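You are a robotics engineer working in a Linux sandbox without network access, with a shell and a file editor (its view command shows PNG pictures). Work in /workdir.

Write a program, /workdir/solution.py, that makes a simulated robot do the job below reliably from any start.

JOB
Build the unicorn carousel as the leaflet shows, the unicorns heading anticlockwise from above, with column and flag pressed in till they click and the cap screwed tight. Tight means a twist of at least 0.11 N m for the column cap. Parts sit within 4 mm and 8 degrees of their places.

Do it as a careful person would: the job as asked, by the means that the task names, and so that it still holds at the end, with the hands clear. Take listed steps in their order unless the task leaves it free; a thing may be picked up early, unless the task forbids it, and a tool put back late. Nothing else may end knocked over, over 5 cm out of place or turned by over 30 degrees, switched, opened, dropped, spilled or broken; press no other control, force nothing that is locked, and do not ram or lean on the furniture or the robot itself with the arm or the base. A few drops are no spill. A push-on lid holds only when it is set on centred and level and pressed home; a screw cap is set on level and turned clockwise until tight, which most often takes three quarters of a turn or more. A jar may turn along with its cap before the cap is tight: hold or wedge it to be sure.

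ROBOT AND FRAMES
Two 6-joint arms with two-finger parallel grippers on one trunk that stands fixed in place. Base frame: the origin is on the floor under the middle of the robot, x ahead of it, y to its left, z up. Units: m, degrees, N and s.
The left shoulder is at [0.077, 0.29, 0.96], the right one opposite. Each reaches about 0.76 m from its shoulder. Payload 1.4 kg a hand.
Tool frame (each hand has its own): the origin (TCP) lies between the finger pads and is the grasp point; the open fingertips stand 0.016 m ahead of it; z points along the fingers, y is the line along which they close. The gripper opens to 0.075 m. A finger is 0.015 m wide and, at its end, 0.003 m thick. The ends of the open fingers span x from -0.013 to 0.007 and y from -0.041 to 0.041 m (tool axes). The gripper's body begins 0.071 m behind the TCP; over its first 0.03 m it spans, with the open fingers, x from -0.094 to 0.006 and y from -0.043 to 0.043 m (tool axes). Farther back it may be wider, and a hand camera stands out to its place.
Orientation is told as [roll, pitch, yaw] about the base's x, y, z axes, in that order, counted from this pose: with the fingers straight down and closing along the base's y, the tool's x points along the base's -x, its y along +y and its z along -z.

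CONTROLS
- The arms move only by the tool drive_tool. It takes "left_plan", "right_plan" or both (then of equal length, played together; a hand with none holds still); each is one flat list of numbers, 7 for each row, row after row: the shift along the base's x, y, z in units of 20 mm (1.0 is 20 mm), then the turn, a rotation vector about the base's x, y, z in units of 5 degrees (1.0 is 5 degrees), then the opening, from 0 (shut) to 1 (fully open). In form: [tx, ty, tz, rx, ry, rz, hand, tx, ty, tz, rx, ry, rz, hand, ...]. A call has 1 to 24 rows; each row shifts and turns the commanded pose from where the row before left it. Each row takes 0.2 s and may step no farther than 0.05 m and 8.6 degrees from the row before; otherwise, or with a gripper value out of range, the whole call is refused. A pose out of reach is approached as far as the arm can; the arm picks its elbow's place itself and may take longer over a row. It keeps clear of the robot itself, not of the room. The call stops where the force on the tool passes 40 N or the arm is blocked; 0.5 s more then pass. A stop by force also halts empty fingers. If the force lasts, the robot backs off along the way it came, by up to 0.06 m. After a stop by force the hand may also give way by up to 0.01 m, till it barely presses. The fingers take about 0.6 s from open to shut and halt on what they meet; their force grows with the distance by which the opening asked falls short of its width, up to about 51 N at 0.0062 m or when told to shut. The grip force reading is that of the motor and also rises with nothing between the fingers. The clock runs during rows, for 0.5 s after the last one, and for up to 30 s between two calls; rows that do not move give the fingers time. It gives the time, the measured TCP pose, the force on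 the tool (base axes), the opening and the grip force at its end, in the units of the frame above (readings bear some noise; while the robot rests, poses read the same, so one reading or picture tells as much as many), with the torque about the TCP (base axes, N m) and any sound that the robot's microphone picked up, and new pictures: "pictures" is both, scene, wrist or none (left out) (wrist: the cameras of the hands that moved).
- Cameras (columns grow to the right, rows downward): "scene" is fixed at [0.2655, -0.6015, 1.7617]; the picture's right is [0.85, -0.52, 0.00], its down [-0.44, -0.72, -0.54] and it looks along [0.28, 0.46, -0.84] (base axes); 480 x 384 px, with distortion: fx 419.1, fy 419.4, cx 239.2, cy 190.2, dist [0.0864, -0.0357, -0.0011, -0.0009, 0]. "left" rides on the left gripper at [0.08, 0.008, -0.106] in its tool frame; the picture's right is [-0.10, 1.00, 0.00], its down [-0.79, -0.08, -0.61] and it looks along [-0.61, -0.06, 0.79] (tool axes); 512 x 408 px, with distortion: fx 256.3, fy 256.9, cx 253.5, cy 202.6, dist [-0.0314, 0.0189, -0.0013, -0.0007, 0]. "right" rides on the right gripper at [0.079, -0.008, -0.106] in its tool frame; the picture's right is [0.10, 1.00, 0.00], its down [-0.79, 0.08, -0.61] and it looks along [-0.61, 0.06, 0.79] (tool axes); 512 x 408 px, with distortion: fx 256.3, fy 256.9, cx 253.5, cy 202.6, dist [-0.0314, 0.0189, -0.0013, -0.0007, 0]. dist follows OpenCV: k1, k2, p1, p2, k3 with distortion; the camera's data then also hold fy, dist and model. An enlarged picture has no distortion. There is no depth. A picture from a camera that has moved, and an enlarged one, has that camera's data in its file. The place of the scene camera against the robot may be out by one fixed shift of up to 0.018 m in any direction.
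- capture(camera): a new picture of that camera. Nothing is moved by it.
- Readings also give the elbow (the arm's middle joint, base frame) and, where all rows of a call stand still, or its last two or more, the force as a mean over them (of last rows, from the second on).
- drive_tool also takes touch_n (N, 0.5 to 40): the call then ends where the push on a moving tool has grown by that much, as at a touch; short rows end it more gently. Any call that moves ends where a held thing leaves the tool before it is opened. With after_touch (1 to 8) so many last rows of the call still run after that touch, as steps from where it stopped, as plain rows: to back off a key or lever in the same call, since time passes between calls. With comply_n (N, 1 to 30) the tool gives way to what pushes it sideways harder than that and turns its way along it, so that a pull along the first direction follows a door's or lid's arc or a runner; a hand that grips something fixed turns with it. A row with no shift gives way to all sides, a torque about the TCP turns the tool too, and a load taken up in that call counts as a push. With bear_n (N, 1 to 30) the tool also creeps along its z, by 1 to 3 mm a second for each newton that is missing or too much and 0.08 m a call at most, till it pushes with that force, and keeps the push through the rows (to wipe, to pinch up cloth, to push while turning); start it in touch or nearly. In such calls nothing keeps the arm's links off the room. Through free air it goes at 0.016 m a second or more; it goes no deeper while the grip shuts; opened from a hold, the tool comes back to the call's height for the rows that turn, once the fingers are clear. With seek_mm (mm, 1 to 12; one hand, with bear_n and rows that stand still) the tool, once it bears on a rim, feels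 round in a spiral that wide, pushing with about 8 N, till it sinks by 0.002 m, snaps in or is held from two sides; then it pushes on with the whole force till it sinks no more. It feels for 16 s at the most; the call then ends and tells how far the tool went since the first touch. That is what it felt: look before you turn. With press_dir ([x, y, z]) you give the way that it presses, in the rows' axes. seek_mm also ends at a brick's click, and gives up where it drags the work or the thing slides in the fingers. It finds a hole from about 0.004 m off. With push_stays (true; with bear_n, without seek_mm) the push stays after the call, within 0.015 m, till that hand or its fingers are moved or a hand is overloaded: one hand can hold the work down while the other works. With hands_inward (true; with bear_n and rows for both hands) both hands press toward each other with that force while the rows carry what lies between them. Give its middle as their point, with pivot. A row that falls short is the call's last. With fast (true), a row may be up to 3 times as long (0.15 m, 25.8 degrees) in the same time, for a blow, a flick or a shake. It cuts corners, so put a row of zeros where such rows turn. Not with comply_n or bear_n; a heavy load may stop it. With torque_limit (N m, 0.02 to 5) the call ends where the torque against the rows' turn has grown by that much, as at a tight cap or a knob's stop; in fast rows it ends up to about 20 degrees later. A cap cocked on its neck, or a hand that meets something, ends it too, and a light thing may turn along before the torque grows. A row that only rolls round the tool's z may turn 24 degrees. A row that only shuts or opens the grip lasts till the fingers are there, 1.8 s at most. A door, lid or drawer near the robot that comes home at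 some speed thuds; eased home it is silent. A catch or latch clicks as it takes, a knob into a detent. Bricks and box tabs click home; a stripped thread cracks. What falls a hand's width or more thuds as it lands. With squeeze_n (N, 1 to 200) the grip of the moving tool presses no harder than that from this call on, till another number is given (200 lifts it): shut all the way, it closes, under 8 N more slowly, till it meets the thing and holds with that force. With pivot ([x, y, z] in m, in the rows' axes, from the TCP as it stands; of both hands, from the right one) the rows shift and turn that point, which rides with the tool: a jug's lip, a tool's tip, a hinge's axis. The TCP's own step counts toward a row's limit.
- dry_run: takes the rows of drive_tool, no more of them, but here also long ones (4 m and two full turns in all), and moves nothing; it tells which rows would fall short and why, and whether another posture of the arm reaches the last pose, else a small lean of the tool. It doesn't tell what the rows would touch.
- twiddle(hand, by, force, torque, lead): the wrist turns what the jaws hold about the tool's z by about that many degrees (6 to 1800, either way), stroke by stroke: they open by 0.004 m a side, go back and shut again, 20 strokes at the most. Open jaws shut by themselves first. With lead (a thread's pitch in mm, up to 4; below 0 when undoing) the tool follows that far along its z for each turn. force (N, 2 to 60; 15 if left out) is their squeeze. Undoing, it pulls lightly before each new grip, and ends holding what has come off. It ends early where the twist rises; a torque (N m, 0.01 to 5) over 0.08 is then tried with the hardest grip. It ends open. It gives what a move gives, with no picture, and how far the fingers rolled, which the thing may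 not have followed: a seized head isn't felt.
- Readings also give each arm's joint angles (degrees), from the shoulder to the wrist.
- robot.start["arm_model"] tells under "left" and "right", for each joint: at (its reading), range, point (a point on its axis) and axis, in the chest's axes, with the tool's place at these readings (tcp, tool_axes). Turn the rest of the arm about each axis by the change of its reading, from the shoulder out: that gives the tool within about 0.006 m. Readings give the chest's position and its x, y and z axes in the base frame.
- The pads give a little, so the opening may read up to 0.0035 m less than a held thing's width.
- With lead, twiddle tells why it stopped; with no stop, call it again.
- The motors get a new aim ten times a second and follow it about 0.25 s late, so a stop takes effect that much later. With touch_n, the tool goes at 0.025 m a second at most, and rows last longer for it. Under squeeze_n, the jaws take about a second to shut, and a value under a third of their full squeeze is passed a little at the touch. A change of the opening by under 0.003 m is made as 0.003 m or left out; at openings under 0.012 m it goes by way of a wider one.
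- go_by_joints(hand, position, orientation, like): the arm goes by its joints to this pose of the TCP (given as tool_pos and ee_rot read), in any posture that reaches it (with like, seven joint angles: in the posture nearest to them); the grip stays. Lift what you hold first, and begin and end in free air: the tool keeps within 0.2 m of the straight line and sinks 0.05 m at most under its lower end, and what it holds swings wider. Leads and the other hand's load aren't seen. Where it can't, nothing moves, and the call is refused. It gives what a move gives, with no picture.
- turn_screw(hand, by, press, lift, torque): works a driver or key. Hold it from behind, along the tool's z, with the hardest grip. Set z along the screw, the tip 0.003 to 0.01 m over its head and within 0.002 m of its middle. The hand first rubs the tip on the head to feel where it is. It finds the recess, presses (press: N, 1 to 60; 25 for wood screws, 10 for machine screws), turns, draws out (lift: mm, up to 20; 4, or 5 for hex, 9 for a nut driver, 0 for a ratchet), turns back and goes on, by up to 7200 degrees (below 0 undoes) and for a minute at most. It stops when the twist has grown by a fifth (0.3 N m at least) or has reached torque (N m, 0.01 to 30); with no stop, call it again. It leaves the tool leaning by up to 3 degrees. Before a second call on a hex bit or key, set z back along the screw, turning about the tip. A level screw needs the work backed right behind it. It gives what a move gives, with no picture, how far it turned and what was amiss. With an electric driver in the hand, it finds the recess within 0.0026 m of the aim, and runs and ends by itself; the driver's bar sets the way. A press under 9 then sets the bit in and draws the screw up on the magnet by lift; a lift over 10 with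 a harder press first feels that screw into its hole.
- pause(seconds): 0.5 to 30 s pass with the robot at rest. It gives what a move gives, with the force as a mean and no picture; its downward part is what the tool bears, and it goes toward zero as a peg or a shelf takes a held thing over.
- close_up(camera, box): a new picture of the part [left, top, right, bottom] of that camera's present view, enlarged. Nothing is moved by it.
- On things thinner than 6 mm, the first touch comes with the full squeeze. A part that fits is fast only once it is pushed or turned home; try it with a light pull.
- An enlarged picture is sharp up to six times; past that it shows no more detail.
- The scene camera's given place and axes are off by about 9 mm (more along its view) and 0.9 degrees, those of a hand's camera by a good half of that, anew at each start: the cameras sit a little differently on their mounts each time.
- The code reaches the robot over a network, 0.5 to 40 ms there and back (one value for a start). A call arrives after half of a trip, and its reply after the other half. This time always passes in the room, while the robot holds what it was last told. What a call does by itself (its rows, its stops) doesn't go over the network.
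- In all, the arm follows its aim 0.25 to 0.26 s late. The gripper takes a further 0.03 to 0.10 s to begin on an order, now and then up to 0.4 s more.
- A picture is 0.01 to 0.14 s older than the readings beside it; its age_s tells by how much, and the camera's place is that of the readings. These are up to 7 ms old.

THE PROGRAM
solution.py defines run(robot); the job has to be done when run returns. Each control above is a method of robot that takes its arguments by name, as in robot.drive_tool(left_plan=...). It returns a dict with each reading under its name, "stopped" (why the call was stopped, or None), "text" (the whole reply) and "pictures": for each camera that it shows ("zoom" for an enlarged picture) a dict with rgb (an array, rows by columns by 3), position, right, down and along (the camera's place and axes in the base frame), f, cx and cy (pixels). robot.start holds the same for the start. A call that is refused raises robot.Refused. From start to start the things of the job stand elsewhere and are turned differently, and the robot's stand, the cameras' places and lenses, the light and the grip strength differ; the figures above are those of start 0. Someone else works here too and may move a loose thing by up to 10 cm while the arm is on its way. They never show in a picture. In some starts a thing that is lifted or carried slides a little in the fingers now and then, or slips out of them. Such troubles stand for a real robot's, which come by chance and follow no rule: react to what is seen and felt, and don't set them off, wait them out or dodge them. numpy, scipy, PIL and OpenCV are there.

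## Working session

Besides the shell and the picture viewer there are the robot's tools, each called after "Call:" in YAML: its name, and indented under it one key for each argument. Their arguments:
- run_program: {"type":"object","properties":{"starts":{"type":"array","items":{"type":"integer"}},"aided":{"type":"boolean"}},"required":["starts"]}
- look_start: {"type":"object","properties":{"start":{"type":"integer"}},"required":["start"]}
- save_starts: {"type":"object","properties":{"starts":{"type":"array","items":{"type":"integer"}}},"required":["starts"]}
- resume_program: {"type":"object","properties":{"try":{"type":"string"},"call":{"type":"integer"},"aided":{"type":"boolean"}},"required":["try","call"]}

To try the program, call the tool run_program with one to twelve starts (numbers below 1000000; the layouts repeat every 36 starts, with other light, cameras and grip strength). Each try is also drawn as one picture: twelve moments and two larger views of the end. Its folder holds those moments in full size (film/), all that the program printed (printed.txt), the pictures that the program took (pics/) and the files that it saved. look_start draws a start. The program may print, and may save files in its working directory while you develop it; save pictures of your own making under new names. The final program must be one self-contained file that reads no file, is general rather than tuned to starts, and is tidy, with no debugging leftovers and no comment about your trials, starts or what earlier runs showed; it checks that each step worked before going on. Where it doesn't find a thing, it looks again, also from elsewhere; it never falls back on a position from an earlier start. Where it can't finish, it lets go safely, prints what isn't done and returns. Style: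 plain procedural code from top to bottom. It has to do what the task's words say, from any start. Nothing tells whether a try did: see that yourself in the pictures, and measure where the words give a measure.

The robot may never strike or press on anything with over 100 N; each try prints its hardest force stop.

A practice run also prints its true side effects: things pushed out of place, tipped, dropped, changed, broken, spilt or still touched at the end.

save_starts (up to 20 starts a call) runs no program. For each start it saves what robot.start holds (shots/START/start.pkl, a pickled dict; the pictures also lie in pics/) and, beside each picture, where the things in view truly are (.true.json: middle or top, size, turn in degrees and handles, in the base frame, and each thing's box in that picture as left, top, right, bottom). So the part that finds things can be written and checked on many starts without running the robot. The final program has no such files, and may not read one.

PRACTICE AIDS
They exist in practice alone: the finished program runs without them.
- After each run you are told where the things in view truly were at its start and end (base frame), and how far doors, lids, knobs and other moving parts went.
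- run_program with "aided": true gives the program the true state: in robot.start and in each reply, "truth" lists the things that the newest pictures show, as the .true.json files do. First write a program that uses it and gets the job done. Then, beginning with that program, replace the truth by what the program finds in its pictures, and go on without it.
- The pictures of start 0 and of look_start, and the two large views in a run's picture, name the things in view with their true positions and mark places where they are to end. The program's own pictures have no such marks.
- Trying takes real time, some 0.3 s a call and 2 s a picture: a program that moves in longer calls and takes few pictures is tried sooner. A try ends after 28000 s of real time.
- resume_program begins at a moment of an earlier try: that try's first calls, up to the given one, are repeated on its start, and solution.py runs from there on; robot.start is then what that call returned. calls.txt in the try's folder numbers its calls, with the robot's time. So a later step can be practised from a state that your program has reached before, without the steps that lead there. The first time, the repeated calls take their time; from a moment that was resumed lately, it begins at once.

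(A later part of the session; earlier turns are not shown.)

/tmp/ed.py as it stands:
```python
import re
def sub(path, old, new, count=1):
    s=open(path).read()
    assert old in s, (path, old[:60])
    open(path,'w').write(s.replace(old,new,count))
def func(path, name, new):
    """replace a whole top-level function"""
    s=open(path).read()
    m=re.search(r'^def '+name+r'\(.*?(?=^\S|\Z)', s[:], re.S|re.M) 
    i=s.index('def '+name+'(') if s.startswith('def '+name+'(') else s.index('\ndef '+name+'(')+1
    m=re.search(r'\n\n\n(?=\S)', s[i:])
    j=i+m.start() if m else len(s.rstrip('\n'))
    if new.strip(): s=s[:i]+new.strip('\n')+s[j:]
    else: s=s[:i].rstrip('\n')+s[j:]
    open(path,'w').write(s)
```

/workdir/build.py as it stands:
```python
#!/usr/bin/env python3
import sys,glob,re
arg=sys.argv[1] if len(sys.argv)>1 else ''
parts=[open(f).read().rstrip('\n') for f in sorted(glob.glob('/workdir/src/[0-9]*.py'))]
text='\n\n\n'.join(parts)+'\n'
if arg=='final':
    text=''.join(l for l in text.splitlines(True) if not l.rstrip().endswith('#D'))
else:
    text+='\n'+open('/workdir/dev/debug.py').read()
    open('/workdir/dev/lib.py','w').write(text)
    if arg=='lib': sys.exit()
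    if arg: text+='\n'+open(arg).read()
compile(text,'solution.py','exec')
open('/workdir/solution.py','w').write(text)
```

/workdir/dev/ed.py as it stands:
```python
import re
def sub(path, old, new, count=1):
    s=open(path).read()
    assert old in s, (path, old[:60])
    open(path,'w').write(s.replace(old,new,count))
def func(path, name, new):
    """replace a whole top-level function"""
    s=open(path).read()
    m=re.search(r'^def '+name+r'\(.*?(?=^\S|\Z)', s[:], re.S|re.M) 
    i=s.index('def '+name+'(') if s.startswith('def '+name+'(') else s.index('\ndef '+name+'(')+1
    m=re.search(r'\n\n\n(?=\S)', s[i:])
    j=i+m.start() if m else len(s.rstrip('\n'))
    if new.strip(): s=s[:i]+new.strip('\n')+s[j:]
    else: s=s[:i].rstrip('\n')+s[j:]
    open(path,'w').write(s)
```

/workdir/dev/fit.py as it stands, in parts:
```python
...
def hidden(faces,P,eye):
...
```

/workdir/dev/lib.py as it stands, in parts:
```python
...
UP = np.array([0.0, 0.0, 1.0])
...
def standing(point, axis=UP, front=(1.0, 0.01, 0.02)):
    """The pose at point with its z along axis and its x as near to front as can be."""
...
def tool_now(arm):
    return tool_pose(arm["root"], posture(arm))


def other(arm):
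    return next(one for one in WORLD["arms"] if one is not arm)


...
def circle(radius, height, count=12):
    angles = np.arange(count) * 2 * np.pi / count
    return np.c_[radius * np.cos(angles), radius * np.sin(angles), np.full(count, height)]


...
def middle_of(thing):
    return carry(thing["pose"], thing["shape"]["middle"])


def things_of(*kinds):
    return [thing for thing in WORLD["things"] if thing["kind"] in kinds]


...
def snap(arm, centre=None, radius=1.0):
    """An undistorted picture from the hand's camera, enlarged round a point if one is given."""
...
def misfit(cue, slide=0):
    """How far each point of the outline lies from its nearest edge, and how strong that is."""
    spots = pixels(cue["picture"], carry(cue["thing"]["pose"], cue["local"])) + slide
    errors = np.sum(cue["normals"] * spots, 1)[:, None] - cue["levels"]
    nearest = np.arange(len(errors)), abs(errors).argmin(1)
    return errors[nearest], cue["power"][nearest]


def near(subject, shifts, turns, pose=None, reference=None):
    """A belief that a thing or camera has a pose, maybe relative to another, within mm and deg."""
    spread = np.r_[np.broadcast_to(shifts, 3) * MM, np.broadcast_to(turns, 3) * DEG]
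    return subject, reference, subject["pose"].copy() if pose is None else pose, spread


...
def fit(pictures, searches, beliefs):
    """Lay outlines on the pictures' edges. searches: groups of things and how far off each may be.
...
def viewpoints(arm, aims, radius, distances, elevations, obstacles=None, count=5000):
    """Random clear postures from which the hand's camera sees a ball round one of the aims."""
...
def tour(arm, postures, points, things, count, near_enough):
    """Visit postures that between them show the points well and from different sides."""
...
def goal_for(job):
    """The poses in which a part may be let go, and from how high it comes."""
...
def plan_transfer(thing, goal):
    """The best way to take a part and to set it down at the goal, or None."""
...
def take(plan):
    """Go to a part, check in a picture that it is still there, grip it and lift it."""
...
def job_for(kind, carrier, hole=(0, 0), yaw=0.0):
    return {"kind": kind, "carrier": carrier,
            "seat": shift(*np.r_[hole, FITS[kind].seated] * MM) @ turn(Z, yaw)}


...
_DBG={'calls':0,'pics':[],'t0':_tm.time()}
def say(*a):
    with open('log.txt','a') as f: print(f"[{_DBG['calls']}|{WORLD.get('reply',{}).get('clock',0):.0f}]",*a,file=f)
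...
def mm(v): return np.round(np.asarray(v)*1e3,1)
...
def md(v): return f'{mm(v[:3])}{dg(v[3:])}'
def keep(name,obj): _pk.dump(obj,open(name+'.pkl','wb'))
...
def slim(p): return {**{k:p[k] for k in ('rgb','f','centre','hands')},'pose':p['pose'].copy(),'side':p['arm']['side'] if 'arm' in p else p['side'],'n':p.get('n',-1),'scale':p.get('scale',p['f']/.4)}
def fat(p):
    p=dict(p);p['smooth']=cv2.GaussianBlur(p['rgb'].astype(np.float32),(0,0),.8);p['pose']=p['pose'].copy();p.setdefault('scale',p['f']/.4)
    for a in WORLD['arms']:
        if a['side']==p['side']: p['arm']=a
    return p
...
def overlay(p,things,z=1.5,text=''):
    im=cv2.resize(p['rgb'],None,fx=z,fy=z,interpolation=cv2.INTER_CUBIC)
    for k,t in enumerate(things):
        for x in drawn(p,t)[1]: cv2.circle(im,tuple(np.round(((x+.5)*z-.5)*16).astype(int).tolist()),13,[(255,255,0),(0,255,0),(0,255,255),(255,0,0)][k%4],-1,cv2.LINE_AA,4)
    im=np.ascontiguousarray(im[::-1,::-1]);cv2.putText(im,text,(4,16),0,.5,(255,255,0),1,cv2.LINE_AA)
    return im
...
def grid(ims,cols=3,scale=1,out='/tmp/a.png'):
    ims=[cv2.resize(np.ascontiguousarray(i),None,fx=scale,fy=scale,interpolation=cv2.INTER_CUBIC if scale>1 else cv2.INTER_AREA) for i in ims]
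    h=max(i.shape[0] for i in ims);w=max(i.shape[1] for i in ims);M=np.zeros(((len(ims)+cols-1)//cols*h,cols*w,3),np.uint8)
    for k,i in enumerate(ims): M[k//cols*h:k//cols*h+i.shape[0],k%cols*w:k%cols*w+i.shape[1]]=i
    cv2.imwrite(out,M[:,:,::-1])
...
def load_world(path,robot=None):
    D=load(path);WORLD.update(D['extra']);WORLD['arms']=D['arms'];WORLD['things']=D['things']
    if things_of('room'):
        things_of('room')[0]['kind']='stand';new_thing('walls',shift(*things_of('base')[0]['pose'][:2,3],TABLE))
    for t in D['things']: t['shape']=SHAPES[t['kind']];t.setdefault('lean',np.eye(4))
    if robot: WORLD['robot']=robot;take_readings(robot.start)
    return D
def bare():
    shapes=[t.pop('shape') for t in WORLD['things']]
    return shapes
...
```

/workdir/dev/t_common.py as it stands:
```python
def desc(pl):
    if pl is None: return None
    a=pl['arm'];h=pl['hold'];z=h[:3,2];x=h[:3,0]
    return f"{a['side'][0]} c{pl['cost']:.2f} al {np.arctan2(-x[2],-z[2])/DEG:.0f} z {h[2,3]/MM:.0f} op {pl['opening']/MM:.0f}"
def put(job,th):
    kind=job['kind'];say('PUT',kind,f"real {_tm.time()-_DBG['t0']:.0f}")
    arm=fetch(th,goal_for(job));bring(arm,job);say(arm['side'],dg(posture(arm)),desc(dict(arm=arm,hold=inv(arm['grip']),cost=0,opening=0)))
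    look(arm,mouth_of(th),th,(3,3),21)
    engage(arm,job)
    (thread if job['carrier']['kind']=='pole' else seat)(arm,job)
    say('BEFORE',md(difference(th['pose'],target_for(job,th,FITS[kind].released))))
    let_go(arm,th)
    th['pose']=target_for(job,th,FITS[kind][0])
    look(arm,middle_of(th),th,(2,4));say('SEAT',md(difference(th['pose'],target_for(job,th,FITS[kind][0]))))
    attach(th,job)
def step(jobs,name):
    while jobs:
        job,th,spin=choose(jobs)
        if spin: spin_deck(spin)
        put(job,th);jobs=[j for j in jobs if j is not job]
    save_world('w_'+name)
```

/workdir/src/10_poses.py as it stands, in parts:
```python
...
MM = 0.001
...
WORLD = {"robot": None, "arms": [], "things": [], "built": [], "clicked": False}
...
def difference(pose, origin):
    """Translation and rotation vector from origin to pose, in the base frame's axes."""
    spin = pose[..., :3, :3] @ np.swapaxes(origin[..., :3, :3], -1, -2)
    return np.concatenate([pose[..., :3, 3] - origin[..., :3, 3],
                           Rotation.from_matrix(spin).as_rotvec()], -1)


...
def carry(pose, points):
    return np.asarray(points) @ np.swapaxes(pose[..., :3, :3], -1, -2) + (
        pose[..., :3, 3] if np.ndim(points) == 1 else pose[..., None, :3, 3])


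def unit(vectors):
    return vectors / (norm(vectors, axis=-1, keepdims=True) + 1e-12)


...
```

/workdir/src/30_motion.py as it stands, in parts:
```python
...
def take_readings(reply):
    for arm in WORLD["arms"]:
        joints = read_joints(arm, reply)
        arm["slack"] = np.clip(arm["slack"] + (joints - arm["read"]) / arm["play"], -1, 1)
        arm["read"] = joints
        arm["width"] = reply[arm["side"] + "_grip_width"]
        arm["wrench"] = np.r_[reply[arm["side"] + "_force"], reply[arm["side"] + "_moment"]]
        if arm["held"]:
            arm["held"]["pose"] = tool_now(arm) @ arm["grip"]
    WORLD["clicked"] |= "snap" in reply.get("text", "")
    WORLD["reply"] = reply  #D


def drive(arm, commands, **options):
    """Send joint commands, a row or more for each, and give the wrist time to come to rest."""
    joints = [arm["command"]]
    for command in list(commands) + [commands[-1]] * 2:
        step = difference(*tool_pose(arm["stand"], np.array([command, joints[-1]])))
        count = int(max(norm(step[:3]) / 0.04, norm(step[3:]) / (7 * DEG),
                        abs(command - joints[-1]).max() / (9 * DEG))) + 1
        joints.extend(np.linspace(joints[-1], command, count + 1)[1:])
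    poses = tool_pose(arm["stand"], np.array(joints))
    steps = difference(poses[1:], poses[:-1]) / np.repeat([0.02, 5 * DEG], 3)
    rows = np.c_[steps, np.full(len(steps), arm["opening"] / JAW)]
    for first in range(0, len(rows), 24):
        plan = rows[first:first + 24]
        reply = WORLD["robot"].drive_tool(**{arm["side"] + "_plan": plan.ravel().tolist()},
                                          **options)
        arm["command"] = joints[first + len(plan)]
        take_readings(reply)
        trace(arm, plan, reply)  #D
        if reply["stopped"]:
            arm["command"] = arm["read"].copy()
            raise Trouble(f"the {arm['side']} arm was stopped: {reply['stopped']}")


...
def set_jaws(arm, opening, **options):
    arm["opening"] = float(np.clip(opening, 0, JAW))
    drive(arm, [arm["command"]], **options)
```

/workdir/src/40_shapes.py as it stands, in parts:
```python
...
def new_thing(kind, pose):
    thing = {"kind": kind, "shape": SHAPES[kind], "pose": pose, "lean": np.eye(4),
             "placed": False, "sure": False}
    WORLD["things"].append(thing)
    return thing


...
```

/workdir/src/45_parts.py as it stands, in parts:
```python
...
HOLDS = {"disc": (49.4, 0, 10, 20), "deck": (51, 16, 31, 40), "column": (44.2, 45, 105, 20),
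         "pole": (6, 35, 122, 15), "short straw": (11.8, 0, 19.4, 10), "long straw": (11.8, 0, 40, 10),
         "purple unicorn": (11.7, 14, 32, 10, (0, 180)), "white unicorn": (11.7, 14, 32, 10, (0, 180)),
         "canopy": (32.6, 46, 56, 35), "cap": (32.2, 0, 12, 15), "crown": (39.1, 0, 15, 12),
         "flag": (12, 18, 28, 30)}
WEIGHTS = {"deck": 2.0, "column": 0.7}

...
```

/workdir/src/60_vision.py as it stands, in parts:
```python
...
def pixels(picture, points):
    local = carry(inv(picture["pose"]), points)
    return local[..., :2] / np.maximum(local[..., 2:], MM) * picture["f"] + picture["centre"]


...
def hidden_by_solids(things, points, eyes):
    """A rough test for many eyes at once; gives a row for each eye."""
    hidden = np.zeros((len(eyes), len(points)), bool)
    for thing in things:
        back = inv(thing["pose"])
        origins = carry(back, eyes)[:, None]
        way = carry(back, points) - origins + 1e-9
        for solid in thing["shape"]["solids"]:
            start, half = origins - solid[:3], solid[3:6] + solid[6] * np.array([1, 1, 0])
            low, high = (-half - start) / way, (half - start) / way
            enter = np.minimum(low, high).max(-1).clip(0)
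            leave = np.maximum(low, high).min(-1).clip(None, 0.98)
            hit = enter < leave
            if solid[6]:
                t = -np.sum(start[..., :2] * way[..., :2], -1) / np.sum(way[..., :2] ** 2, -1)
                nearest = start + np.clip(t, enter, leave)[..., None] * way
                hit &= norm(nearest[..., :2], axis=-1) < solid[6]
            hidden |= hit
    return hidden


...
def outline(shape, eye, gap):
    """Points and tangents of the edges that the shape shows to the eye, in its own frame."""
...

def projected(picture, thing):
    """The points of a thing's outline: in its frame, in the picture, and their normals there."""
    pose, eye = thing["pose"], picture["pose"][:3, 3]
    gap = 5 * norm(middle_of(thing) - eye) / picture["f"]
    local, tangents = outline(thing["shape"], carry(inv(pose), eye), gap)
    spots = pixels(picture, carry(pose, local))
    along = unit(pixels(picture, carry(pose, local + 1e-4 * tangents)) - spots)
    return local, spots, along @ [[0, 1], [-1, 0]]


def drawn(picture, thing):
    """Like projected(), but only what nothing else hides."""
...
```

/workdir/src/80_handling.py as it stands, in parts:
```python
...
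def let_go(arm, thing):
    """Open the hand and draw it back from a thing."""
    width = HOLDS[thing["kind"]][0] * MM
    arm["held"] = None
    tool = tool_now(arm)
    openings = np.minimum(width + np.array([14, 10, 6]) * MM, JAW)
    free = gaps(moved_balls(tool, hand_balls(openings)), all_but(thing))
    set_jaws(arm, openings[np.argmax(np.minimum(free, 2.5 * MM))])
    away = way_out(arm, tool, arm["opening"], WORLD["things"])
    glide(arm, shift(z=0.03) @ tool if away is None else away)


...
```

View /workdir/runs/034_start5/film.png

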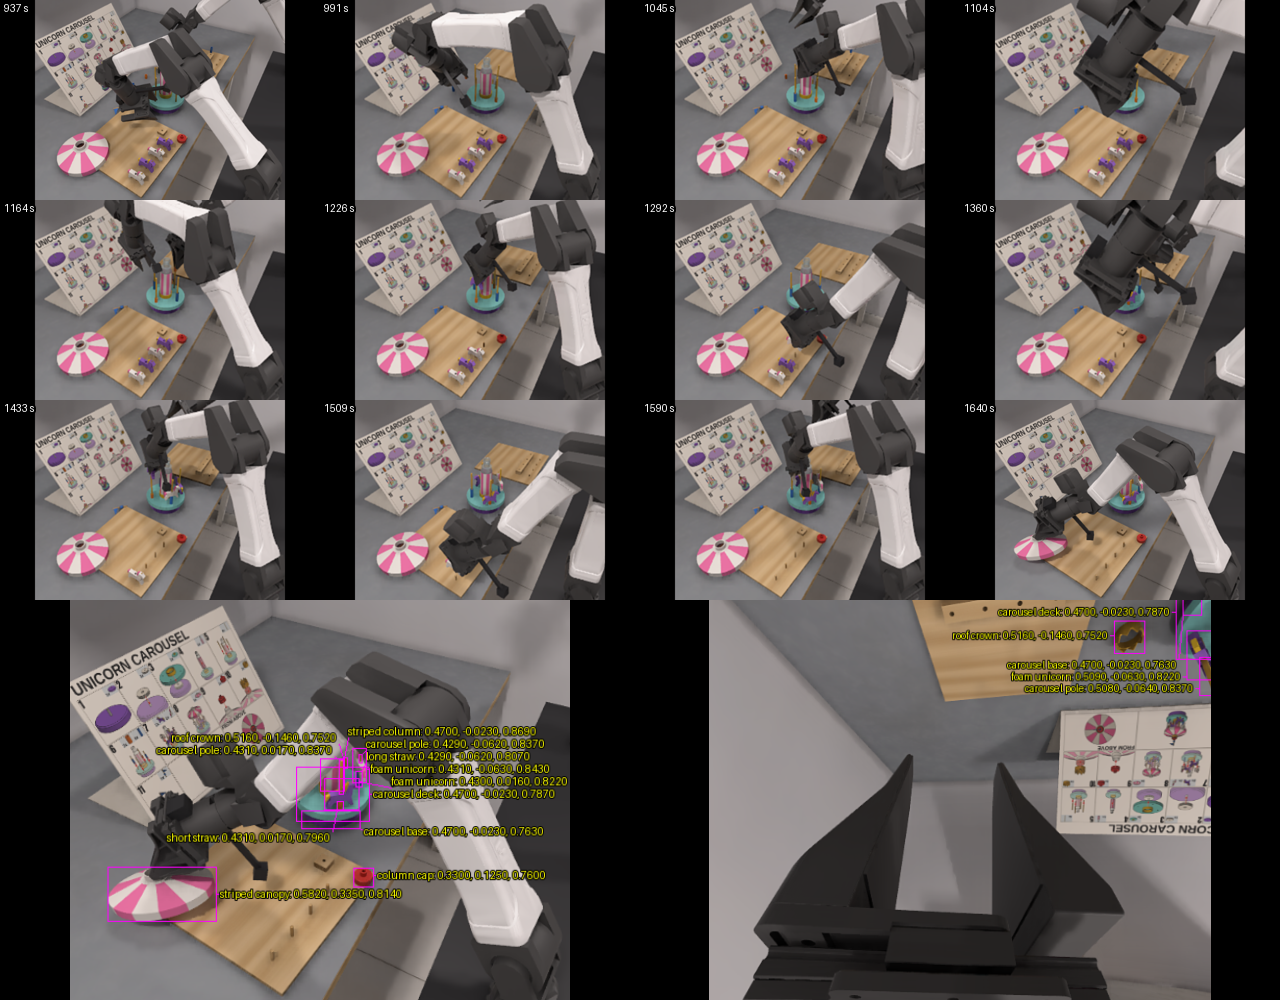

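```bash
cd /workdir && grep -h -B3 "  width" runs/02[1-3]_start5/log.txt runs/03[03]_start5/log.txt | grep "take\|width" | cut -c1-70 | paste - - | awk '{print $3,$4,$5,$(NF-8),$(NF-7),$(NF-6),$(NF-5),$(NF-4)}' | head -20; grep -h "  width" runs/02[1-3]_start5/log.txt runs/03[03]_start5/log.txt | cut -c1-40; cat > dev/t_x.py <<'E'
def run(robot):
    load_world('/workdir/runs/033_start5/w_unicorns.pkl',robot);_DBG['draw']=1;_DBG['looks']=1
    th=things_of('canopy')[0];job=job_for('canopy',things_of('column')[0])
    plan=plan_transfer(th,goal_for(job));say(desc(plan));say(mm(inv(plan['hold'])[:3,3]),mm(carry(inv(plan['hold']),np.array([0,0,.051]))))
    arm=plan['arm']
    try: take(plan)
    except Trouble as e: say('TROUBLE',e)
    say(mm(arm['width']),WORLD['reply'][arm['side']+'_gripper_force'])
    c=carry(th['pose'],np.array([0,0,.05]))
    ims=[snap(arm,c,.03)['rgb'][::-1,::-1]]
    w=other(arm)
    P=viewpoints(w,c,.04,(.15,.45),(5,60))
    for _ in tour(w,P,c+circle(.016,0,8),[],3,.2): ims.append(snap(w,c,.03)['rgb'][::-1,::-1])
    say(mm(arm['width']),WORLD['reply'][arm['side']+'_gripper_force'])
    grid(ims,2,1,'/tmp/a.png')
E
cat dev/t_common.py dev/t_x.py > /tmp/t.py; ./build.py /tmp/t.py
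```

```text
disc right share [9|392] width 48.0 15.9 [-0.
deck right share [40|450] width 49.9 35.9 [-1.
column right share width 38.7 29.5 [ 1.1
column right share [9|499] width 39.7 15.7 [3.2
column right share 41.2 15.5 [ 0.3 -0.2
pole right share width 5.3 18.8 [-1.7 -0.9
pole right share [43|675] width 5.3 17.9 [-1.2
pole right share 5.0 18.2 [ 0.8 -0.8
pole right share 5.3 17.2 [ 1.1 -0.2
short straw right [211|958] width 10.2 23.3 [-0.2
long straw left width 10.5 20.3 [-0.5 -0.6
long straw right [295|1113] width 10.9 21.2 [-0.2
short straw right [336|1201] width 10.9 18.6 [-1.3
short straw right width 9.9 25.4 [3.8 0.4
long straw left [37|1006] width 10.9 14.3 [-1.9
long straw right [72|1065] width 10.9 20.5 [-0.1
short straw right [108|1140] width 10.5 11.7 [-2.3
purple unicorn left width 11.2 25.4 [-1.1 -0.2
white unicorn left [183|1289] width 11.5 24.2 [-0.2
purple unicorn left 11.8 13.3 [-0.1 -0.4 0.7][
[9|392]   width 48.0 15.9 [-0.   0.  -1.
[40|450]   width 49.9 35.9 [-1.   0.1  0
[8|496]   width 38.7 29.5 [ 1.1 -1.9  0.
[9|499]   width 39.7 15.7 [3.2 0.4 1.3][
[27|541]   width 41.2 15.5 [ 0.3 -0.2  0
[10|624]   width 5.3 18.8 [-1.7 -0.9 -1.
[43|675]   width 5.3 17.9 [-1.2  0.1 -0.
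[88|744]   width 5.0 18.2 [ 0.8 -0.8  0.
[147|852]   width 5.3 17.2 [ 1.1 -0.2  0
[211|958]   width 10.2 23.3 [-0.2 -0.6 -
[260|1043]   width 10.5 20.3 [-0.5 -0.6 
[295|1113]   width 10.9 21.2 [-0.2  0.4 
[336|1201]   width 10.9 18.6 [-1.3  0.3 
[7|955]   width 9.9 25.4 [3.8 0.4 1. ][-
[37|1006]   width 10.9 14.3 [-1.9  1.  -
[72|1065]   width 10.9 20.5 [-0.1 -0.2  
[108|1140]   width 10.5 11.7 [-2.3 -1.5 
[140|1196]   width 11.2 25.4 [-1.1 -0.2 
[183|1289]   width 11.5 24.2 [-0.2 -0.2 
[235|1405]   width 11.8 13.3 [-0.1 -0.4 
[283|1506]   width 11.2 25.6 [-0.1 -0.4 
```

Call:
resume_program:
  try: "033_start5"
  call: 839

```text
start 5: the program ran to its end; ended at 1660 s after 19 calls; force stops 0; side effects: merry canopy is still touched; picture: runs/035_start5/film.png
truly, at the start (base frame, m): carousel base middle [0.47, -0.022, 0.763], turned -72.0 degrees; bearing disc middle [0.449, -0.552, 0.745], turned 178.0 degrees; carousel deck middle [0.598, -0.414, 0.764], turned 131.0 degrees; carousel pole middle [0.427, -0.277, 0.811], turned -90.0 degrees; long straw middle [0.625, -0.027, 0.76], turned -78.0 degrees; foam unicorn middle [0.382, 0.332, 0.779], turned 175.0 degrees; carousel pole middle [0.427, -0.327, 0.811], turned -90.0 degrees; short straw middle [0.625, -0.132, 0.749], turned 160.0 degrees; foam unicorn middle [0.377, 0.282, 0.779], turned 175.0 degrees; carousel pole middle [0.427, -0.377, 0.811], turned -90.0 degrees; long straw middle [0.437, -0.454, 0.769], turned 39.0 degrees; foam unicorn middle [0.372, 0.232, 0.779], turned 175.0 degrees; carousel pole middle [0.427, -0.427, 0.811], turned -90.0 degrees; short straw middle [0.401, -0.173, 0.749], turned -17.0 degrees; foam unicorn middle [0.367, 0.182, 0.779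], turned 175.0 degrees; striped canopy middle [0.582, 0.334, 0.774], turned -23.0 degrees
truly, at the end (base frame, m): carousel base middle [0.47, -0.023, 0.763], turned -72.0 degrees; carousel deck middle [0.47, -0.023, 0.787], turned -137.0 degrees; carousel pole middle [0.508, -0.064, 0.837], turned 61.0 degrees; long straw middle [0.429, -0.062, 0.807], turned 112.0 degrees; foam unicorn middle [0.509, 0.017, 0.843], turned 136.0 degrees; carousel pole middle [0.51, 0.016, 0.837], turned 118.0 degrees; short straw middle [0.431, 0.017, 0.796], turned 84.0 degrees; foam unicorn middle [0.43, 0.016, 0.822], turned -136.0 degrees; carousel pole middle [0.429, -0.062, 0.837], turned 76.0 degrees; long straw middle [0.51, 0.015, 0.807], turned 175.0 degrees; foam unicorn middle [0.431, -0.063, 0.843], turned -47.0 degrees; carousel pole middle [0.431, 0.017, 0.837], turned -151.0 degrees; foam unicorn middle [0.509, -0.063, 0.822], turned 46.0 degrees; striped canopy middle [0.583, 0.333, 0.816], turned -23.0 degrees; roof crown middle [0.516, -0.146, 0.752], turned -143.0 degrees; striped column middle [0.47, -0.023, 0.869], turned -32.0 degrees
```

```bash
cd /workdir && ./lg
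```

```text
[0|1615] l c1.01 al 68 z 59 op 49
[0|1615] [51.5  0.  31.4] [ 4.1  0.  12.5]
[4|1628] gap 0.6
[4|1628] take canopy left share 0.86 [ 0.8  0.2 -1.2][-0.11  0.35 -0.01]
[6|1631]   at [-0.8 -2.3 -0.8][-0.04  0.17 -0.36]
[8|1636]   settled [ 0.7 -1.   1.1][-0.04 -0.56 -0.13]
[9|1638]   width 24.8 26.7 [ 0.8 -0.3  1.9][ 0.12 -0.73  0.12]
[10|1640]   lifted [-1.8 -1.2 -5.2][ 0.04  0.61 -0.16] [-0.42 -0.78 -2.01  1.05  0.33 -0.17] [-0.4   0.   -3.8   0.01 -0.03  0.05]
[10|1640] TROUBLE the hand is not holding the canopy properly
[10|1640] 18.3 30.0
[19|1660] 18.3 30.3
```

View /tmp/a.png

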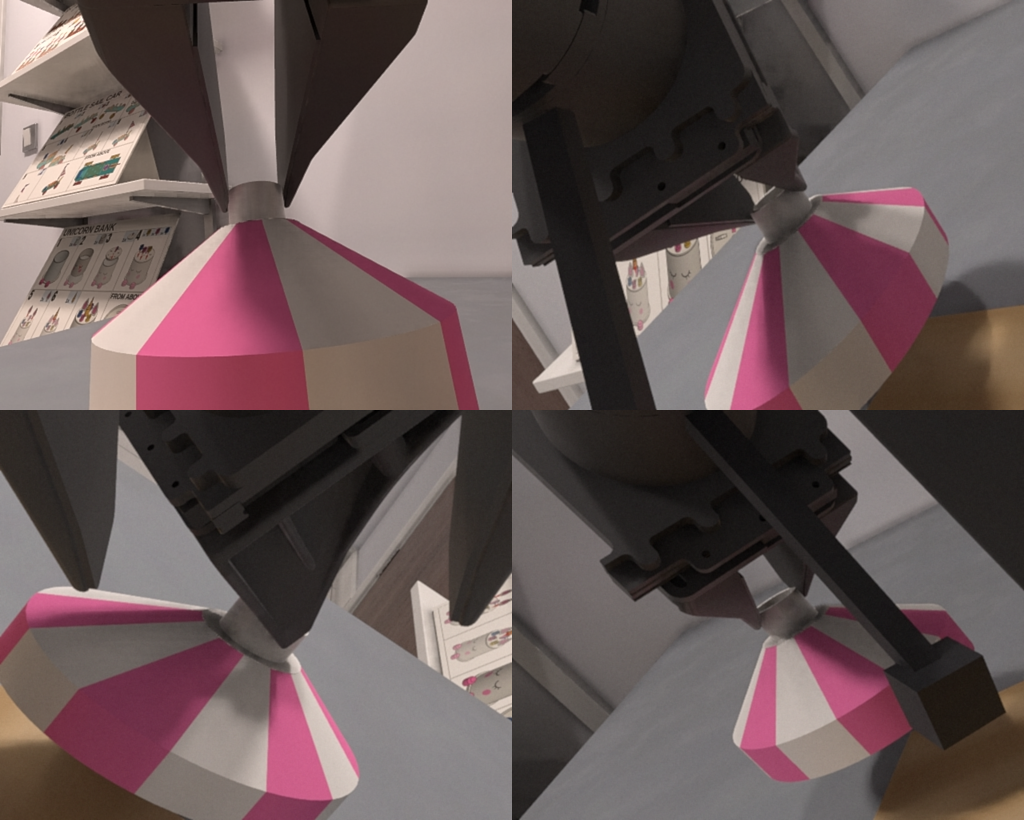

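```bash
cd /workdir && sed -i 's/"canopy": (32.6, 46, 56, 35)/"canopy": (32.6, 46, 56, 2)/' src/45_parts.py && cat > dev/t_x.py <<'E'
def run(robot):
    load_world('/workdir/runs/033_start5/w_unicorns.pkl',robot);_DBG['draw']=1;_DBG['looks']=1
    th=things_of('canopy')[0];job=job_for('canopy',things_of('column')[0])
    plan=plan_transfer(th,goal_for(job));say(desc(plan))
    arm=plan['arm']
    try: take(plan)
    except Trouble as e: say('TROUBLE',e)
    c=carry(th['pose'],np.array([0,0,.03]))
    w=other(arm)
    P=viewpoints(w,c,.09,(.25,.45),(15,60))
    next(tour(w,P,c+circle(.08,0,8),[],3,.2))
    ims=[]
    for f in (2,3,5,2):
        set_jaws(arm,0,squeeze_n=f);set_jaws(arm,0)
        say(f,mm(arm['width']),WORLD['reply'][arm['side']+'_gripper_force'])
        ps=[snap(arm,c,.1),snap(w,c,.1)];was=th['pose']
        fit(ps,[([th],.008)],[near(th,3,3),near(ps[1],3,.5)]);say(th['match'],md(difference(th['pose'],was)))
        ims+=[overlay(p,[th],1) for p in ps]
    grid(ims[:6],2,1,'/tmp/a.png')
E
cat dev/t_common.py dev/t_x.py > /tmp/t.py; ./build.py /tmp/t.py
```

```text
(no output)
```

Call:
resume_program:
  try: "033_start5"
  call: 839

```text
start 5: the program ran to its end; ended at 1657 s after 27 calls; force stops 0; side effects: merry canopy is still touched; picture: runs/036_start5/film.png
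truly, at the start (base frame, m): carousel base middle [0.47, -0.022, 0.763], turned -72.0 degrees; bearing disc middle [0.449, -0.552, 0.745], turned 178.0 degrees; carousel deck middle [0.598, -0.414, 0.764], turned 131.0 degrees; carousel pole middle [0.427, -0.277, 0.811], turned -90.0 degrees; long straw middle [0.625, -0.027, 0.76], turned -78.0 degrees; foam unicorn middle [0.382, 0.332, 0.779], turned 175.0 degrees; carousel pole middle [0.427, -0.327, 0.811], turned -90.0 degrees; short straw middle [0.625, -0.132, 0.749], turned 160.0 degrees; foam unicorn middle [0.377, 0.282, 0.779], turned 175.0 degrees; carousel pole middle [0.427, -0.377, 0.811], turned -90.0 degrees; long straw middle [0.437, -0.454, 0.769], turned 39.0 degrees; foam unicorn middle [0.372, 0.232, 0.779], turned 175.0 degrees; carousel pole middle [0.427, -0.427, 0.811], turned -90.0 degrees; short straw middle [0.401, -0.173, 0.749], turned -17.0 degrees; foam unicorn middle [0.367, 0.182, 0.779], turned 175.0 degrees; striped canopy middle [0.582, 0.334, 0.774], turned -23.0 degrees
truly, at the end (base frame, m): carousel base middle [0.47, -0.023, 0.763], turned -72.0 degrees; carousel deck middle [0.47, -0.023, 0.787], turned -137.0 degrees; carousel pole middle [0.508, -0.064, 0.837], turned 61.0 degrees; long straw middle [0.429, -0.062, 0.807], turned 112.0 degrees; foam unicorn middle [0.509, 0.017, 0.843], turned 136.0 degrees; carousel pole middle [0.51, 0.016, 0.837], turned 118.0 degrees; short straw middle [0.431, 0.017, 0.796], turned 84.0 degrees; foam unicorn middle [0.43, 0.016, 0.822], turned -136.0 degrees; carousel pole middle [0.429, -0.062, 0.837], turned 76.0 degrees; long straw middle [0.51, 0.015, 0.807], turned 175.0 degrees; foam unicorn middle [0.431, -0.063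, 0.843], turned -47.0 degrees; carousel pole middle [0.431, 0.017, 0.837], turned -151.0 degrees; foam unicorn middle [0.509, -0.063, 0.822], turned 46.0 degrees; striped canopy middle [0.583, 0.334, 0.817], turned -23.0 degrees; roof crown middle [0.516, -0.146, 0.752], turned -143.0 degrees; striped column middle [0.47, -0.023, 0.869], turned -32.0 degrees
```

```bash
cd /workdir && ./lg
```

```text
[0|1615] l c1.01 al 68 z 59 op 49
[4|1628] gap 0.8
[4|1628] take canopy left share 0.85 [ 1.   0.1 -1.1][-0.09  0.32 -0.02]
[5|1630]   at [-0.7 -2.9 -0.3][ 0.18 -0.05 -0.7 ]
[7|1634]   settled [ 0.5 -0.4  1. ][-0.11 -0.66 -0.24]
[8|1637]   width 30.1 1.7 [ 0.6 -0.2  1.2][-0.14 -0.74 -0.13]
[9|1639]   lifted [-1.5 -0.3 -4.4][-0.02  0.59 -0.12] [-0.41 -0.68 -2.11  1.01 -0.42 -0.07] [-0.8   0.1  -3.6  -0.01 -0.07  0.02]
[13|1650] 2 28.5 2.4
[15|1650] [0.4 0.4] [ 3.   2.6 -2.6][-0.52  0.26  0.08]
[17|1652] 3 28.5 1.7
[19|1652] [0.37 0.41] [ 2.9  2.6 -2.5][-0.62  0.16  0.09]
[21|1655] 5 28.5 2.0
[23|1655] [0.38 0.41] [ 3.4  3.3 -2.5][-0.31  0.2   0.08]
[25|1657] 2 28.5 1.8
[27|1657] [0.4  0.41] [ 3.1  2.7 -2.6][-0.58  0.2   0.08]
```

View /tmp/a.png

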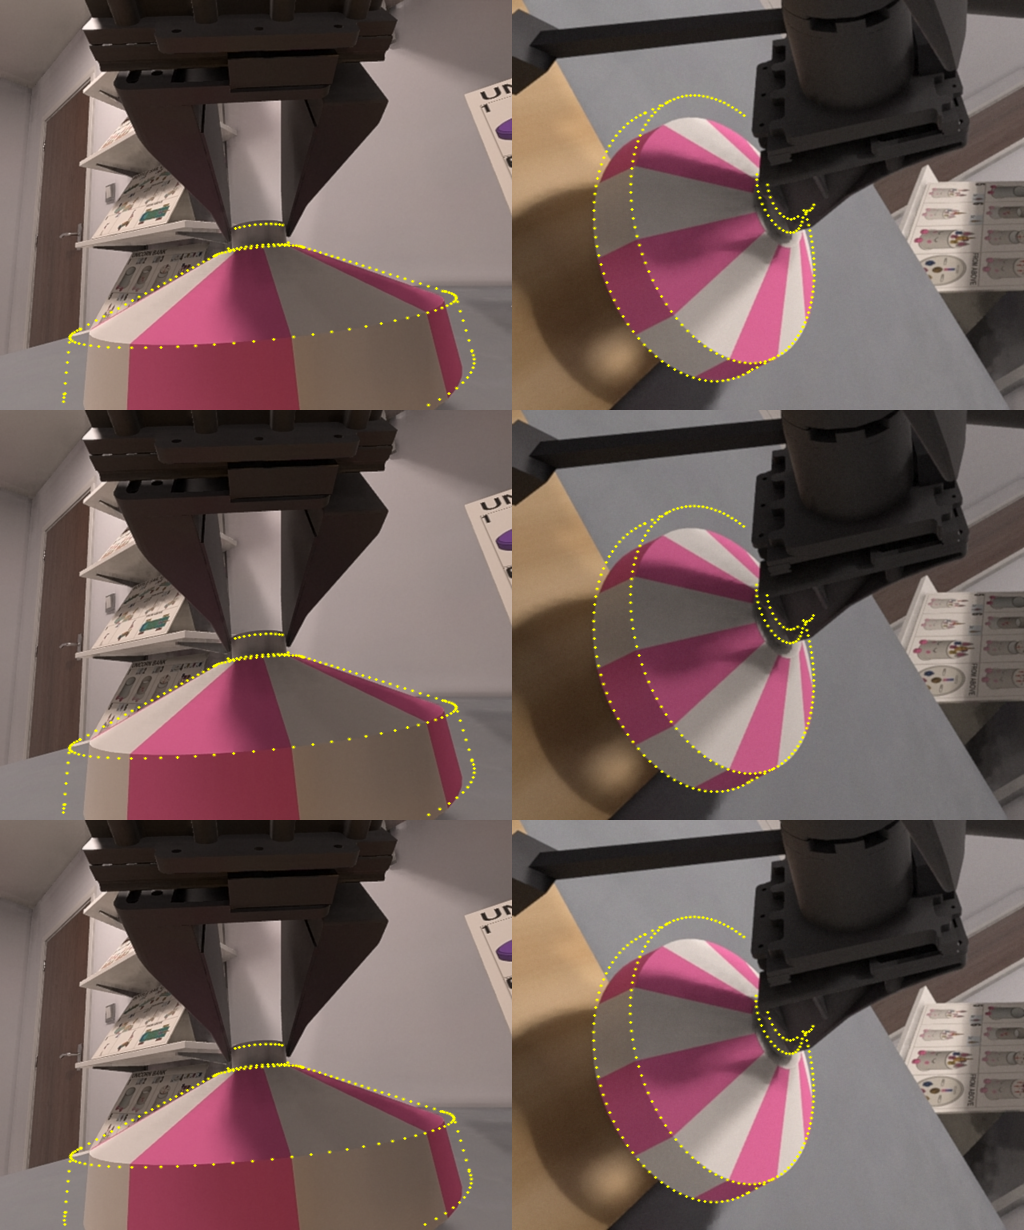

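```bash
cd /workdir && python3 - <<'E'
import sys;sys.path.insert(0,'dev')
from ed import *
func('src/60_vision.py','projected','''
def projected(picture, thing):
    """The points of a thing's outline: in its frame, in the picture, and their normals there."""
    squash, eye = thing.get("squash", np.eye(4)), picture["pose"][:3, 3]
    pose = thing["pose"] @ squash
    gap = 5 * norm(middle_of(thing) - eye) / picture["f"]
    local, tangents = outline(thing["shape"], carry(inv(pose), eye), gap)
    spots = pixels(picture, carry(pose, local))
    along = unit(pixels(picture, carry(pose, local + 1e-4 * tangents)) - spots)
    return carry(squash, local), spots, along @ [[0, 1], [-1, 0]]
''')
sub('src/60_vision.py','''            back = inv(thing["pose"])
            hidden[near]''','''            back = inv(thing["pose"] @ thing.get("squash", np.eye(4)))
            hidden[near]''')
E
cat > dev/t_x.py <<'E'
def run(robot):
    load_world('/workdir/runs/033_start5/w_unicorns.pkl',robot)
    th=things_of('canopy')[0];job=job_for('canopy',things_of('column')[0])
    plan=plan_transfer(th,goal_for(job));say(desc(plan))
    arm=plan['arm']
    try: take(plan)
    except Trouble as e: say('TROUBLE',e)
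    c=carry(th['pose'],np.array([0,0,.03]))
    w=other(arm)
    P=viewpoints(w,c,.09,(.25,.45),(15,60))
    ps=[snap(arm,c,.1)]+[snap(w,c,.1) for _ in tour(w,P,c+circle(.08,0,8),[],3,.2)]
    say(mm(arm['width']))
    sh=bare();keep('canopy',dict(arms=WORLD['arms'],things=WORLD['things'],extra={},P=[slim(p) for p in ps]))
E
cat dev/t_common.py dev/t_x.py > /tmp/t.py; ./build.py /tmp/t.py
```

```text
(no output)
```

Call:
resume_program:
  try: "033_start5"
  call: 839

```text
start 5: the program ran to its end; ended at 1662 s after 19 calls; force stops 0; side effects: merry canopy is still touched; picture: runs/037_start5/film.png
truly, at the start (base frame, m): carousel base middle [0.47, -0.022, 0.763], turned -72.0 degrees; bearing disc middle [0.449, -0.552, 0.745], turned 178.0 degrees; carousel deck middle [0.598, -0.414, 0.764], turned 131.0 degrees; carousel pole middle [0.427, -0.277, 0.811], turned -90.0 degrees; long straw middle [0.625, -0.027, 0.76], turned -78.0 degrees; foam unicorn middle [0.382, 0.332, 0.779], turned 175.0 degrees; carousel pole middle [0.427, -0.327, 0.811], turned -90.0 degrees; short straw middle [0.625, -0.132, 0.749], turned 160.0 degrees; foam unicorn middle [0.377, 0.282, 0.779], turned 175.0 degrees; carousel pole middle [0.427, -0.377, 0.811], turned -90.0 degrees; long straw middle [0.437, -0.454, 0.769], turned 39.0 degrees; foam unicorn middle [0.372, 0.232, 0.779], turned 175.0 degrees; carousel pole middle [0.427, -0.427, 0.811], turned -90.0 degrees; short straw middle [0.401, -0.173, 0.749], turned -17.0 degrees; foam unicorn middle [0.367, 0.182, 0.779], turned 175.0 degrees; striped canopy middle [0.582, 0.334, 0.774], turned -23.0 degrees
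truly, at the end (base frame, m): carousel base middle [0.47, -0.023, 0.763], turned -72.0 degrees; carousel deck middle [0.47, -0.023, 0.787], turned -137.0 degrees; carousel pole middle [0.508, -0.064, 0.837], turned 61.0 degrees; long straw middle [0.429, -0.062, 0.807], turned 112.0 degrees; foam unicorn middle [0.509, 0.017, 0.843], turned 136.0 degrees; carousel pole middle [0.51, 0.016, 0.837], turned 118.0 degrees; short straw middle [0.431, 0.017, 0.796], turned 84.0 degrees; foam unicorn middle [0.43, 0.016, 0.822], turned -136.0 degrees; carousel pole middle [0.429, -0.062, 0.837], turned 76.0 degrees; long straw middle [0.51, 0.015, 0.807], turned 175.0 degrees; foam unicorn middle [0.431, -0.063, 0.843], turned -47.0 degrees; carousel pole middle [0.431, 0.017, 0.837], turned -151.0 degrees; foam unicorn middle [0.509, -0.063, 0.822], turned 46.0 degrees; striped canopy middle [0.583, 0.334, 0.818], turned -23.0 degrees; roof crown middle [0.516, -0.146, 0.752], turned -143.0 degrees; striped column middle [0.47, -0.023, 0.869], turned -32.0 degrees
```

```bash
cd /workdir && ./lg | tail -3; cat > dev/o5.py <<'E'
from lib import *
import lib,sys,glob
D=load_world(sorted(glob.glob('/workdir/runs/*/canopy.pkl'))[-1]);ps=[fat(p) for p in D['P']]
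th=things_of('canopy')[0];arm=[a for a in WORLD['arms'] if a['held']][0]
was=th['pose'].copy();cams=[p['pose'].copy() for p in ps]
y=inv(inv(arm['grip']))[1,:3];print(y,arm['width'])
def trial(sy,sx,sz=1):
    F=standing(np.array([0,0,.03]),y,UP)  # z along jaws, x up
    th['squash']=F@np.diag([sz,sx,sy,1])@inv(F);th['pose']=was.copy()
    for p,c in zip(ps,cams): p['pose']=c.copy()
    fit(ps,[([th],.006)],[near(th,3,3)]+[near(p,3,.5) for p in ps[1:]])
    e=np.concatenate([misfit(c)[0] for c in lib._DBG['cues'] if c])
    return np.mean(np.minimum(abs(e),2))
for sy in (.86,.88,.9,.92,.94):
    print(sy,[round(trial(sy,sx),2) for sx in (1,1.02,1.04,1.06,1.08)])
from scipy.optimize import minimize
r=minimize(lambda v:trial(*v),[.9,1.04,1.],method='Nelder-Mead',options=dict(maxfev=60,initial_simplex=np.array([.9,1.04,1.])+np.r_[np.zeros((1,3)),np.eye(3)*.015]));print(r.x.round(4).tolist(),trial(*r.x),th['match'],md(difference(th['pose'],was)))
grid([overlay(p,[th],1) for p in ps],2,1)
E
./py o5.py
```

```text
[9|1638]   width 30.1 1.6 [0.5 0.3 1.1][ 0.14 -0.74 -0.11]
[10|1641]   lifted [-0.7 -0.2 -4. ][-0.08  0.52  0.12] [-0.44 -0.82 -1.81  0.82 -0.28 -0.58] [-0.7   1.1  -3.8   0.05 -0.06 -0.04]
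[19|1662] 28.5
[ 0.09 -1.   -0.  ] 0.0285
0.86 [np.float64(0.83), np.float64(0.89), np.float64(0.83), np.float64(0.84), np.float64(0.88)]
0.88 [np.float64(0.84), np.float64(0.72), np.float64(0.77), np.float64(0.79), np.float64(0.85)]
0.9 [np.float64(0.83), np.float64(0.72), np.float64(0.71), np.float64(0.8), np.float64(0.86)]
0.92 [np.float64(0.89), np.float64(0.85), np.float64(0.81), np.float64(0.92), np.float64(1.1)]
0.94 [np.float64(1.03), np.float64(1.02), np.float64(0.88), np.float64(1.04), np.float64(1.13)]
[0.8968, 1.0362, 1.0169] 0.656699340150115 [0.69 0.89 0.82 0.82] [-3.6  0.8 -5.7][-0.8   1.68  4.85]
```

View /tmp/a.png

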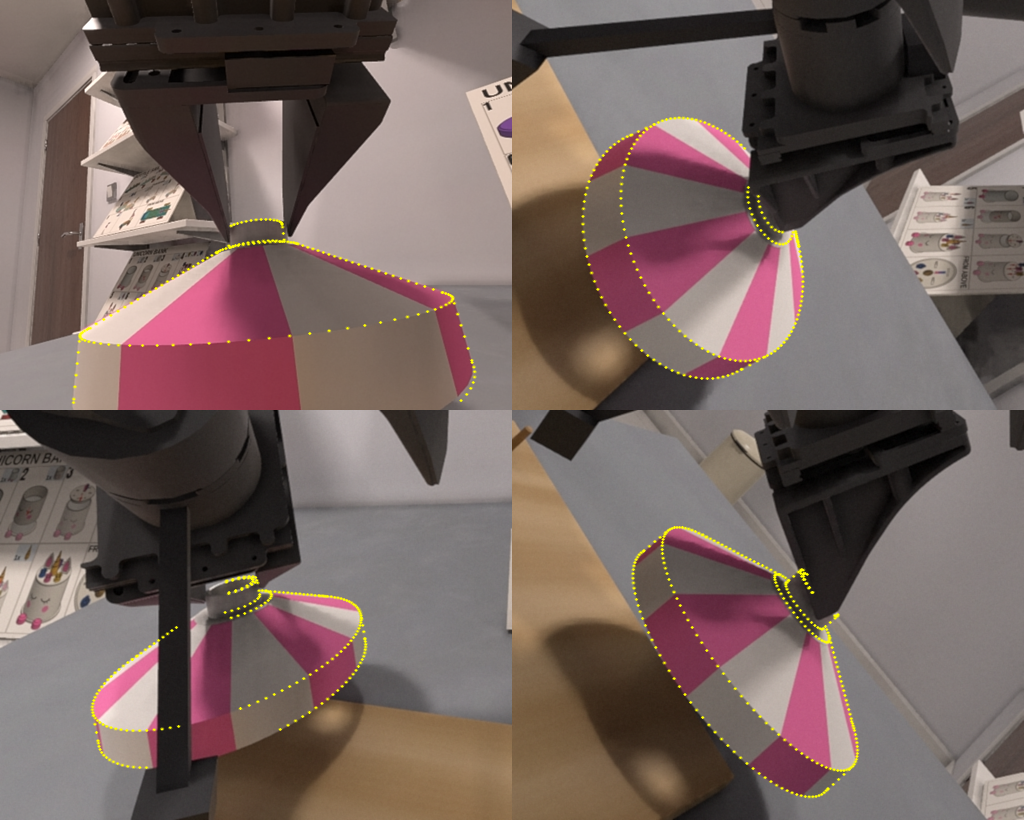

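```bash
cd /workdir && python3 - <<'E'
import sys;sys.path.insert(0,'dev')
from ed import *
sub('src/30_motion.py','''            arm["held"]["pose"] = tool_now(arm) @ arm["grip"]
''','''            arm["held"].update(pose=tool_now(arm) @ arm["grip"], squash=squash_in(arm))
''')
sub('src/30_motion.py','''def drive(arm''','''def squash_in(arm):
    """How the jaws press a thin-walled part out of shape, in its own frame."""
    thing = arm["held"]
    narrow = (arm["width"] / MM + 0.8) / HOLDS[thing["kind"]][0] if thing["kind"] in THIN else 1
    narrow = np.clip(narrow, 0.7, 1)
    frame = standing(thing["shape"]["middle"], arm["grip"][1, :3], UP + 0.01)
    return frame @ np.diag([narrow ** -0.28, narrow ** -0.28, narrow, 1]) @ inv(frame)


def drive(arm''')
sub('src/45_parts.py','''WEIGHTS = {"deck": 2.0, "column": 0.7}''','''WEIGHTS = {"deck": 2.0, "column": 0.7, "canopy": 0.9}
THIN = ("column", "canopy", "cap", "crown")''')
sub('src/40_shapes.py','''"lean": np.eye(4),
''','''"lean": np.eye(4),
             "squash": np.eye(4),
''')
sub('src/80_handling.py','''    arm["held"] = None
''','''    arm["held"], thing["squash"] = None, np.eye(4)
''')
E
cat > dev/t_x.py <<'E'
def run(robot):
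    load_world('/workdir/runs/033_start5/w_unicorns.pkl',robot);_DBG['draw']=1;_DBG['looks']=1
    try:
        step([job_for('canopy',things_of('column')[0])],'canopy')
    except Trouble as e: print('TROUBLE',e)
E
cat dev/t_common.py dev/t_x.py > /tmp/t.py; ./build.py /tmp/t.py
```

```text
(no output)
```

Call:
resume_program:
  try: "033_start5"
  call: 839

```text
start 5: the program ran to its end; ended at 1811 s after 120 calls; force stops 0; side effects: merry canopy is still touched; picture: runs/038_start5/film.png
truly, at the start (base frame, m): carousel base middle [0.47, -0.022, 0.763], turned -72.0 degrees; bearing disc middle [0.449, -0.552, 0.745], turned 178.0 degrees; carousel deck middle [0.598, -0.414, 0.764], turned 131.0 degrees; carousel pole middle [0.427, -0.277, 0.811], turned -90.0 degrees; long straw middle [0.625, -0.027, 0.76], turned -78.0 degrees; foam unicorn middle [0.382, 0.332, 0.779], turned 175.0 degrees; carousel pole middle [0.427, -0.327, 0.811], turned -90.0 degrees; short straw middle [0.625, -0.132, 0.749], turned 160.0 degrees; foam unicorn middle [0.377, 0.282, 0.779], turned 175.0 degrees; carousel pole middle [0.427, -0.377, 0.811], turned -90.0 degrees; long straw middle [0.437, -0.454, 0.769], turned 39.0 degrees; foam unicorn middle [0.372, 0.232, 0.779], turned 175.0 degrees; carousel pole middle [0.427, -0.427, 0.811], turned -90.0 degrees; short straw middle [0.401, -0.173, 0.749], turned -17.0 degrees; foam unicorn middle [0.367, 0.182, 0.779], turned 175.0 degrees; striped canopy middle [0.582, 0.334, 0.774], turned -23.0 degrees
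truly, at the end (base frame, m): carousel base middle [0.47, -0.023, 0.763], turned -72.0 degrees; carousel deck middle [0.47, -0.024, 0.789], turned -137.0 degrees; carousel pole middle [0.511, -0.069, 0.834], turned 61.0 degrees; long straw middle [0.43, -0.065, 0.808], turned 112.0 degrees; foam unicorn middle [0.512, 0.012, 0.846], turned 136.0 degrees; carousel pole middle [0.512, 0.011, 0.839], turned 118.0 degrees; short straw middle [0.432, 0.015, 0.802], turned 84.0 degrees; foam unicorn middle [0.432, 0.01, 0.827], turned -136.0 degrees; carousel pole middle [0.432, -0.067, 0.837], turned 77.0 degrees; long straw middle [0.511, 0.013, 0.809], turned 175.0 degrees; foam unicorn middle [0.434, -0.069, 0.844], turned -47.0 degrees; carousel pole middle [0.433, 0.009, 0.842], turned -152.0 degrees; foam unicorn middle [0.511, -0.067, 0.82], turned 45.0 degrees; striped canopy middle [0.478, -0.036, 0.938], turned -84.0 degrees; roof crown middle [0.516, -0.146, 0.752], turned -143.0 degrees; striped column middle [0.473, -0.029, 0.87], turned -32.0 degrees
TROUBLE the carousel is not as it was
```

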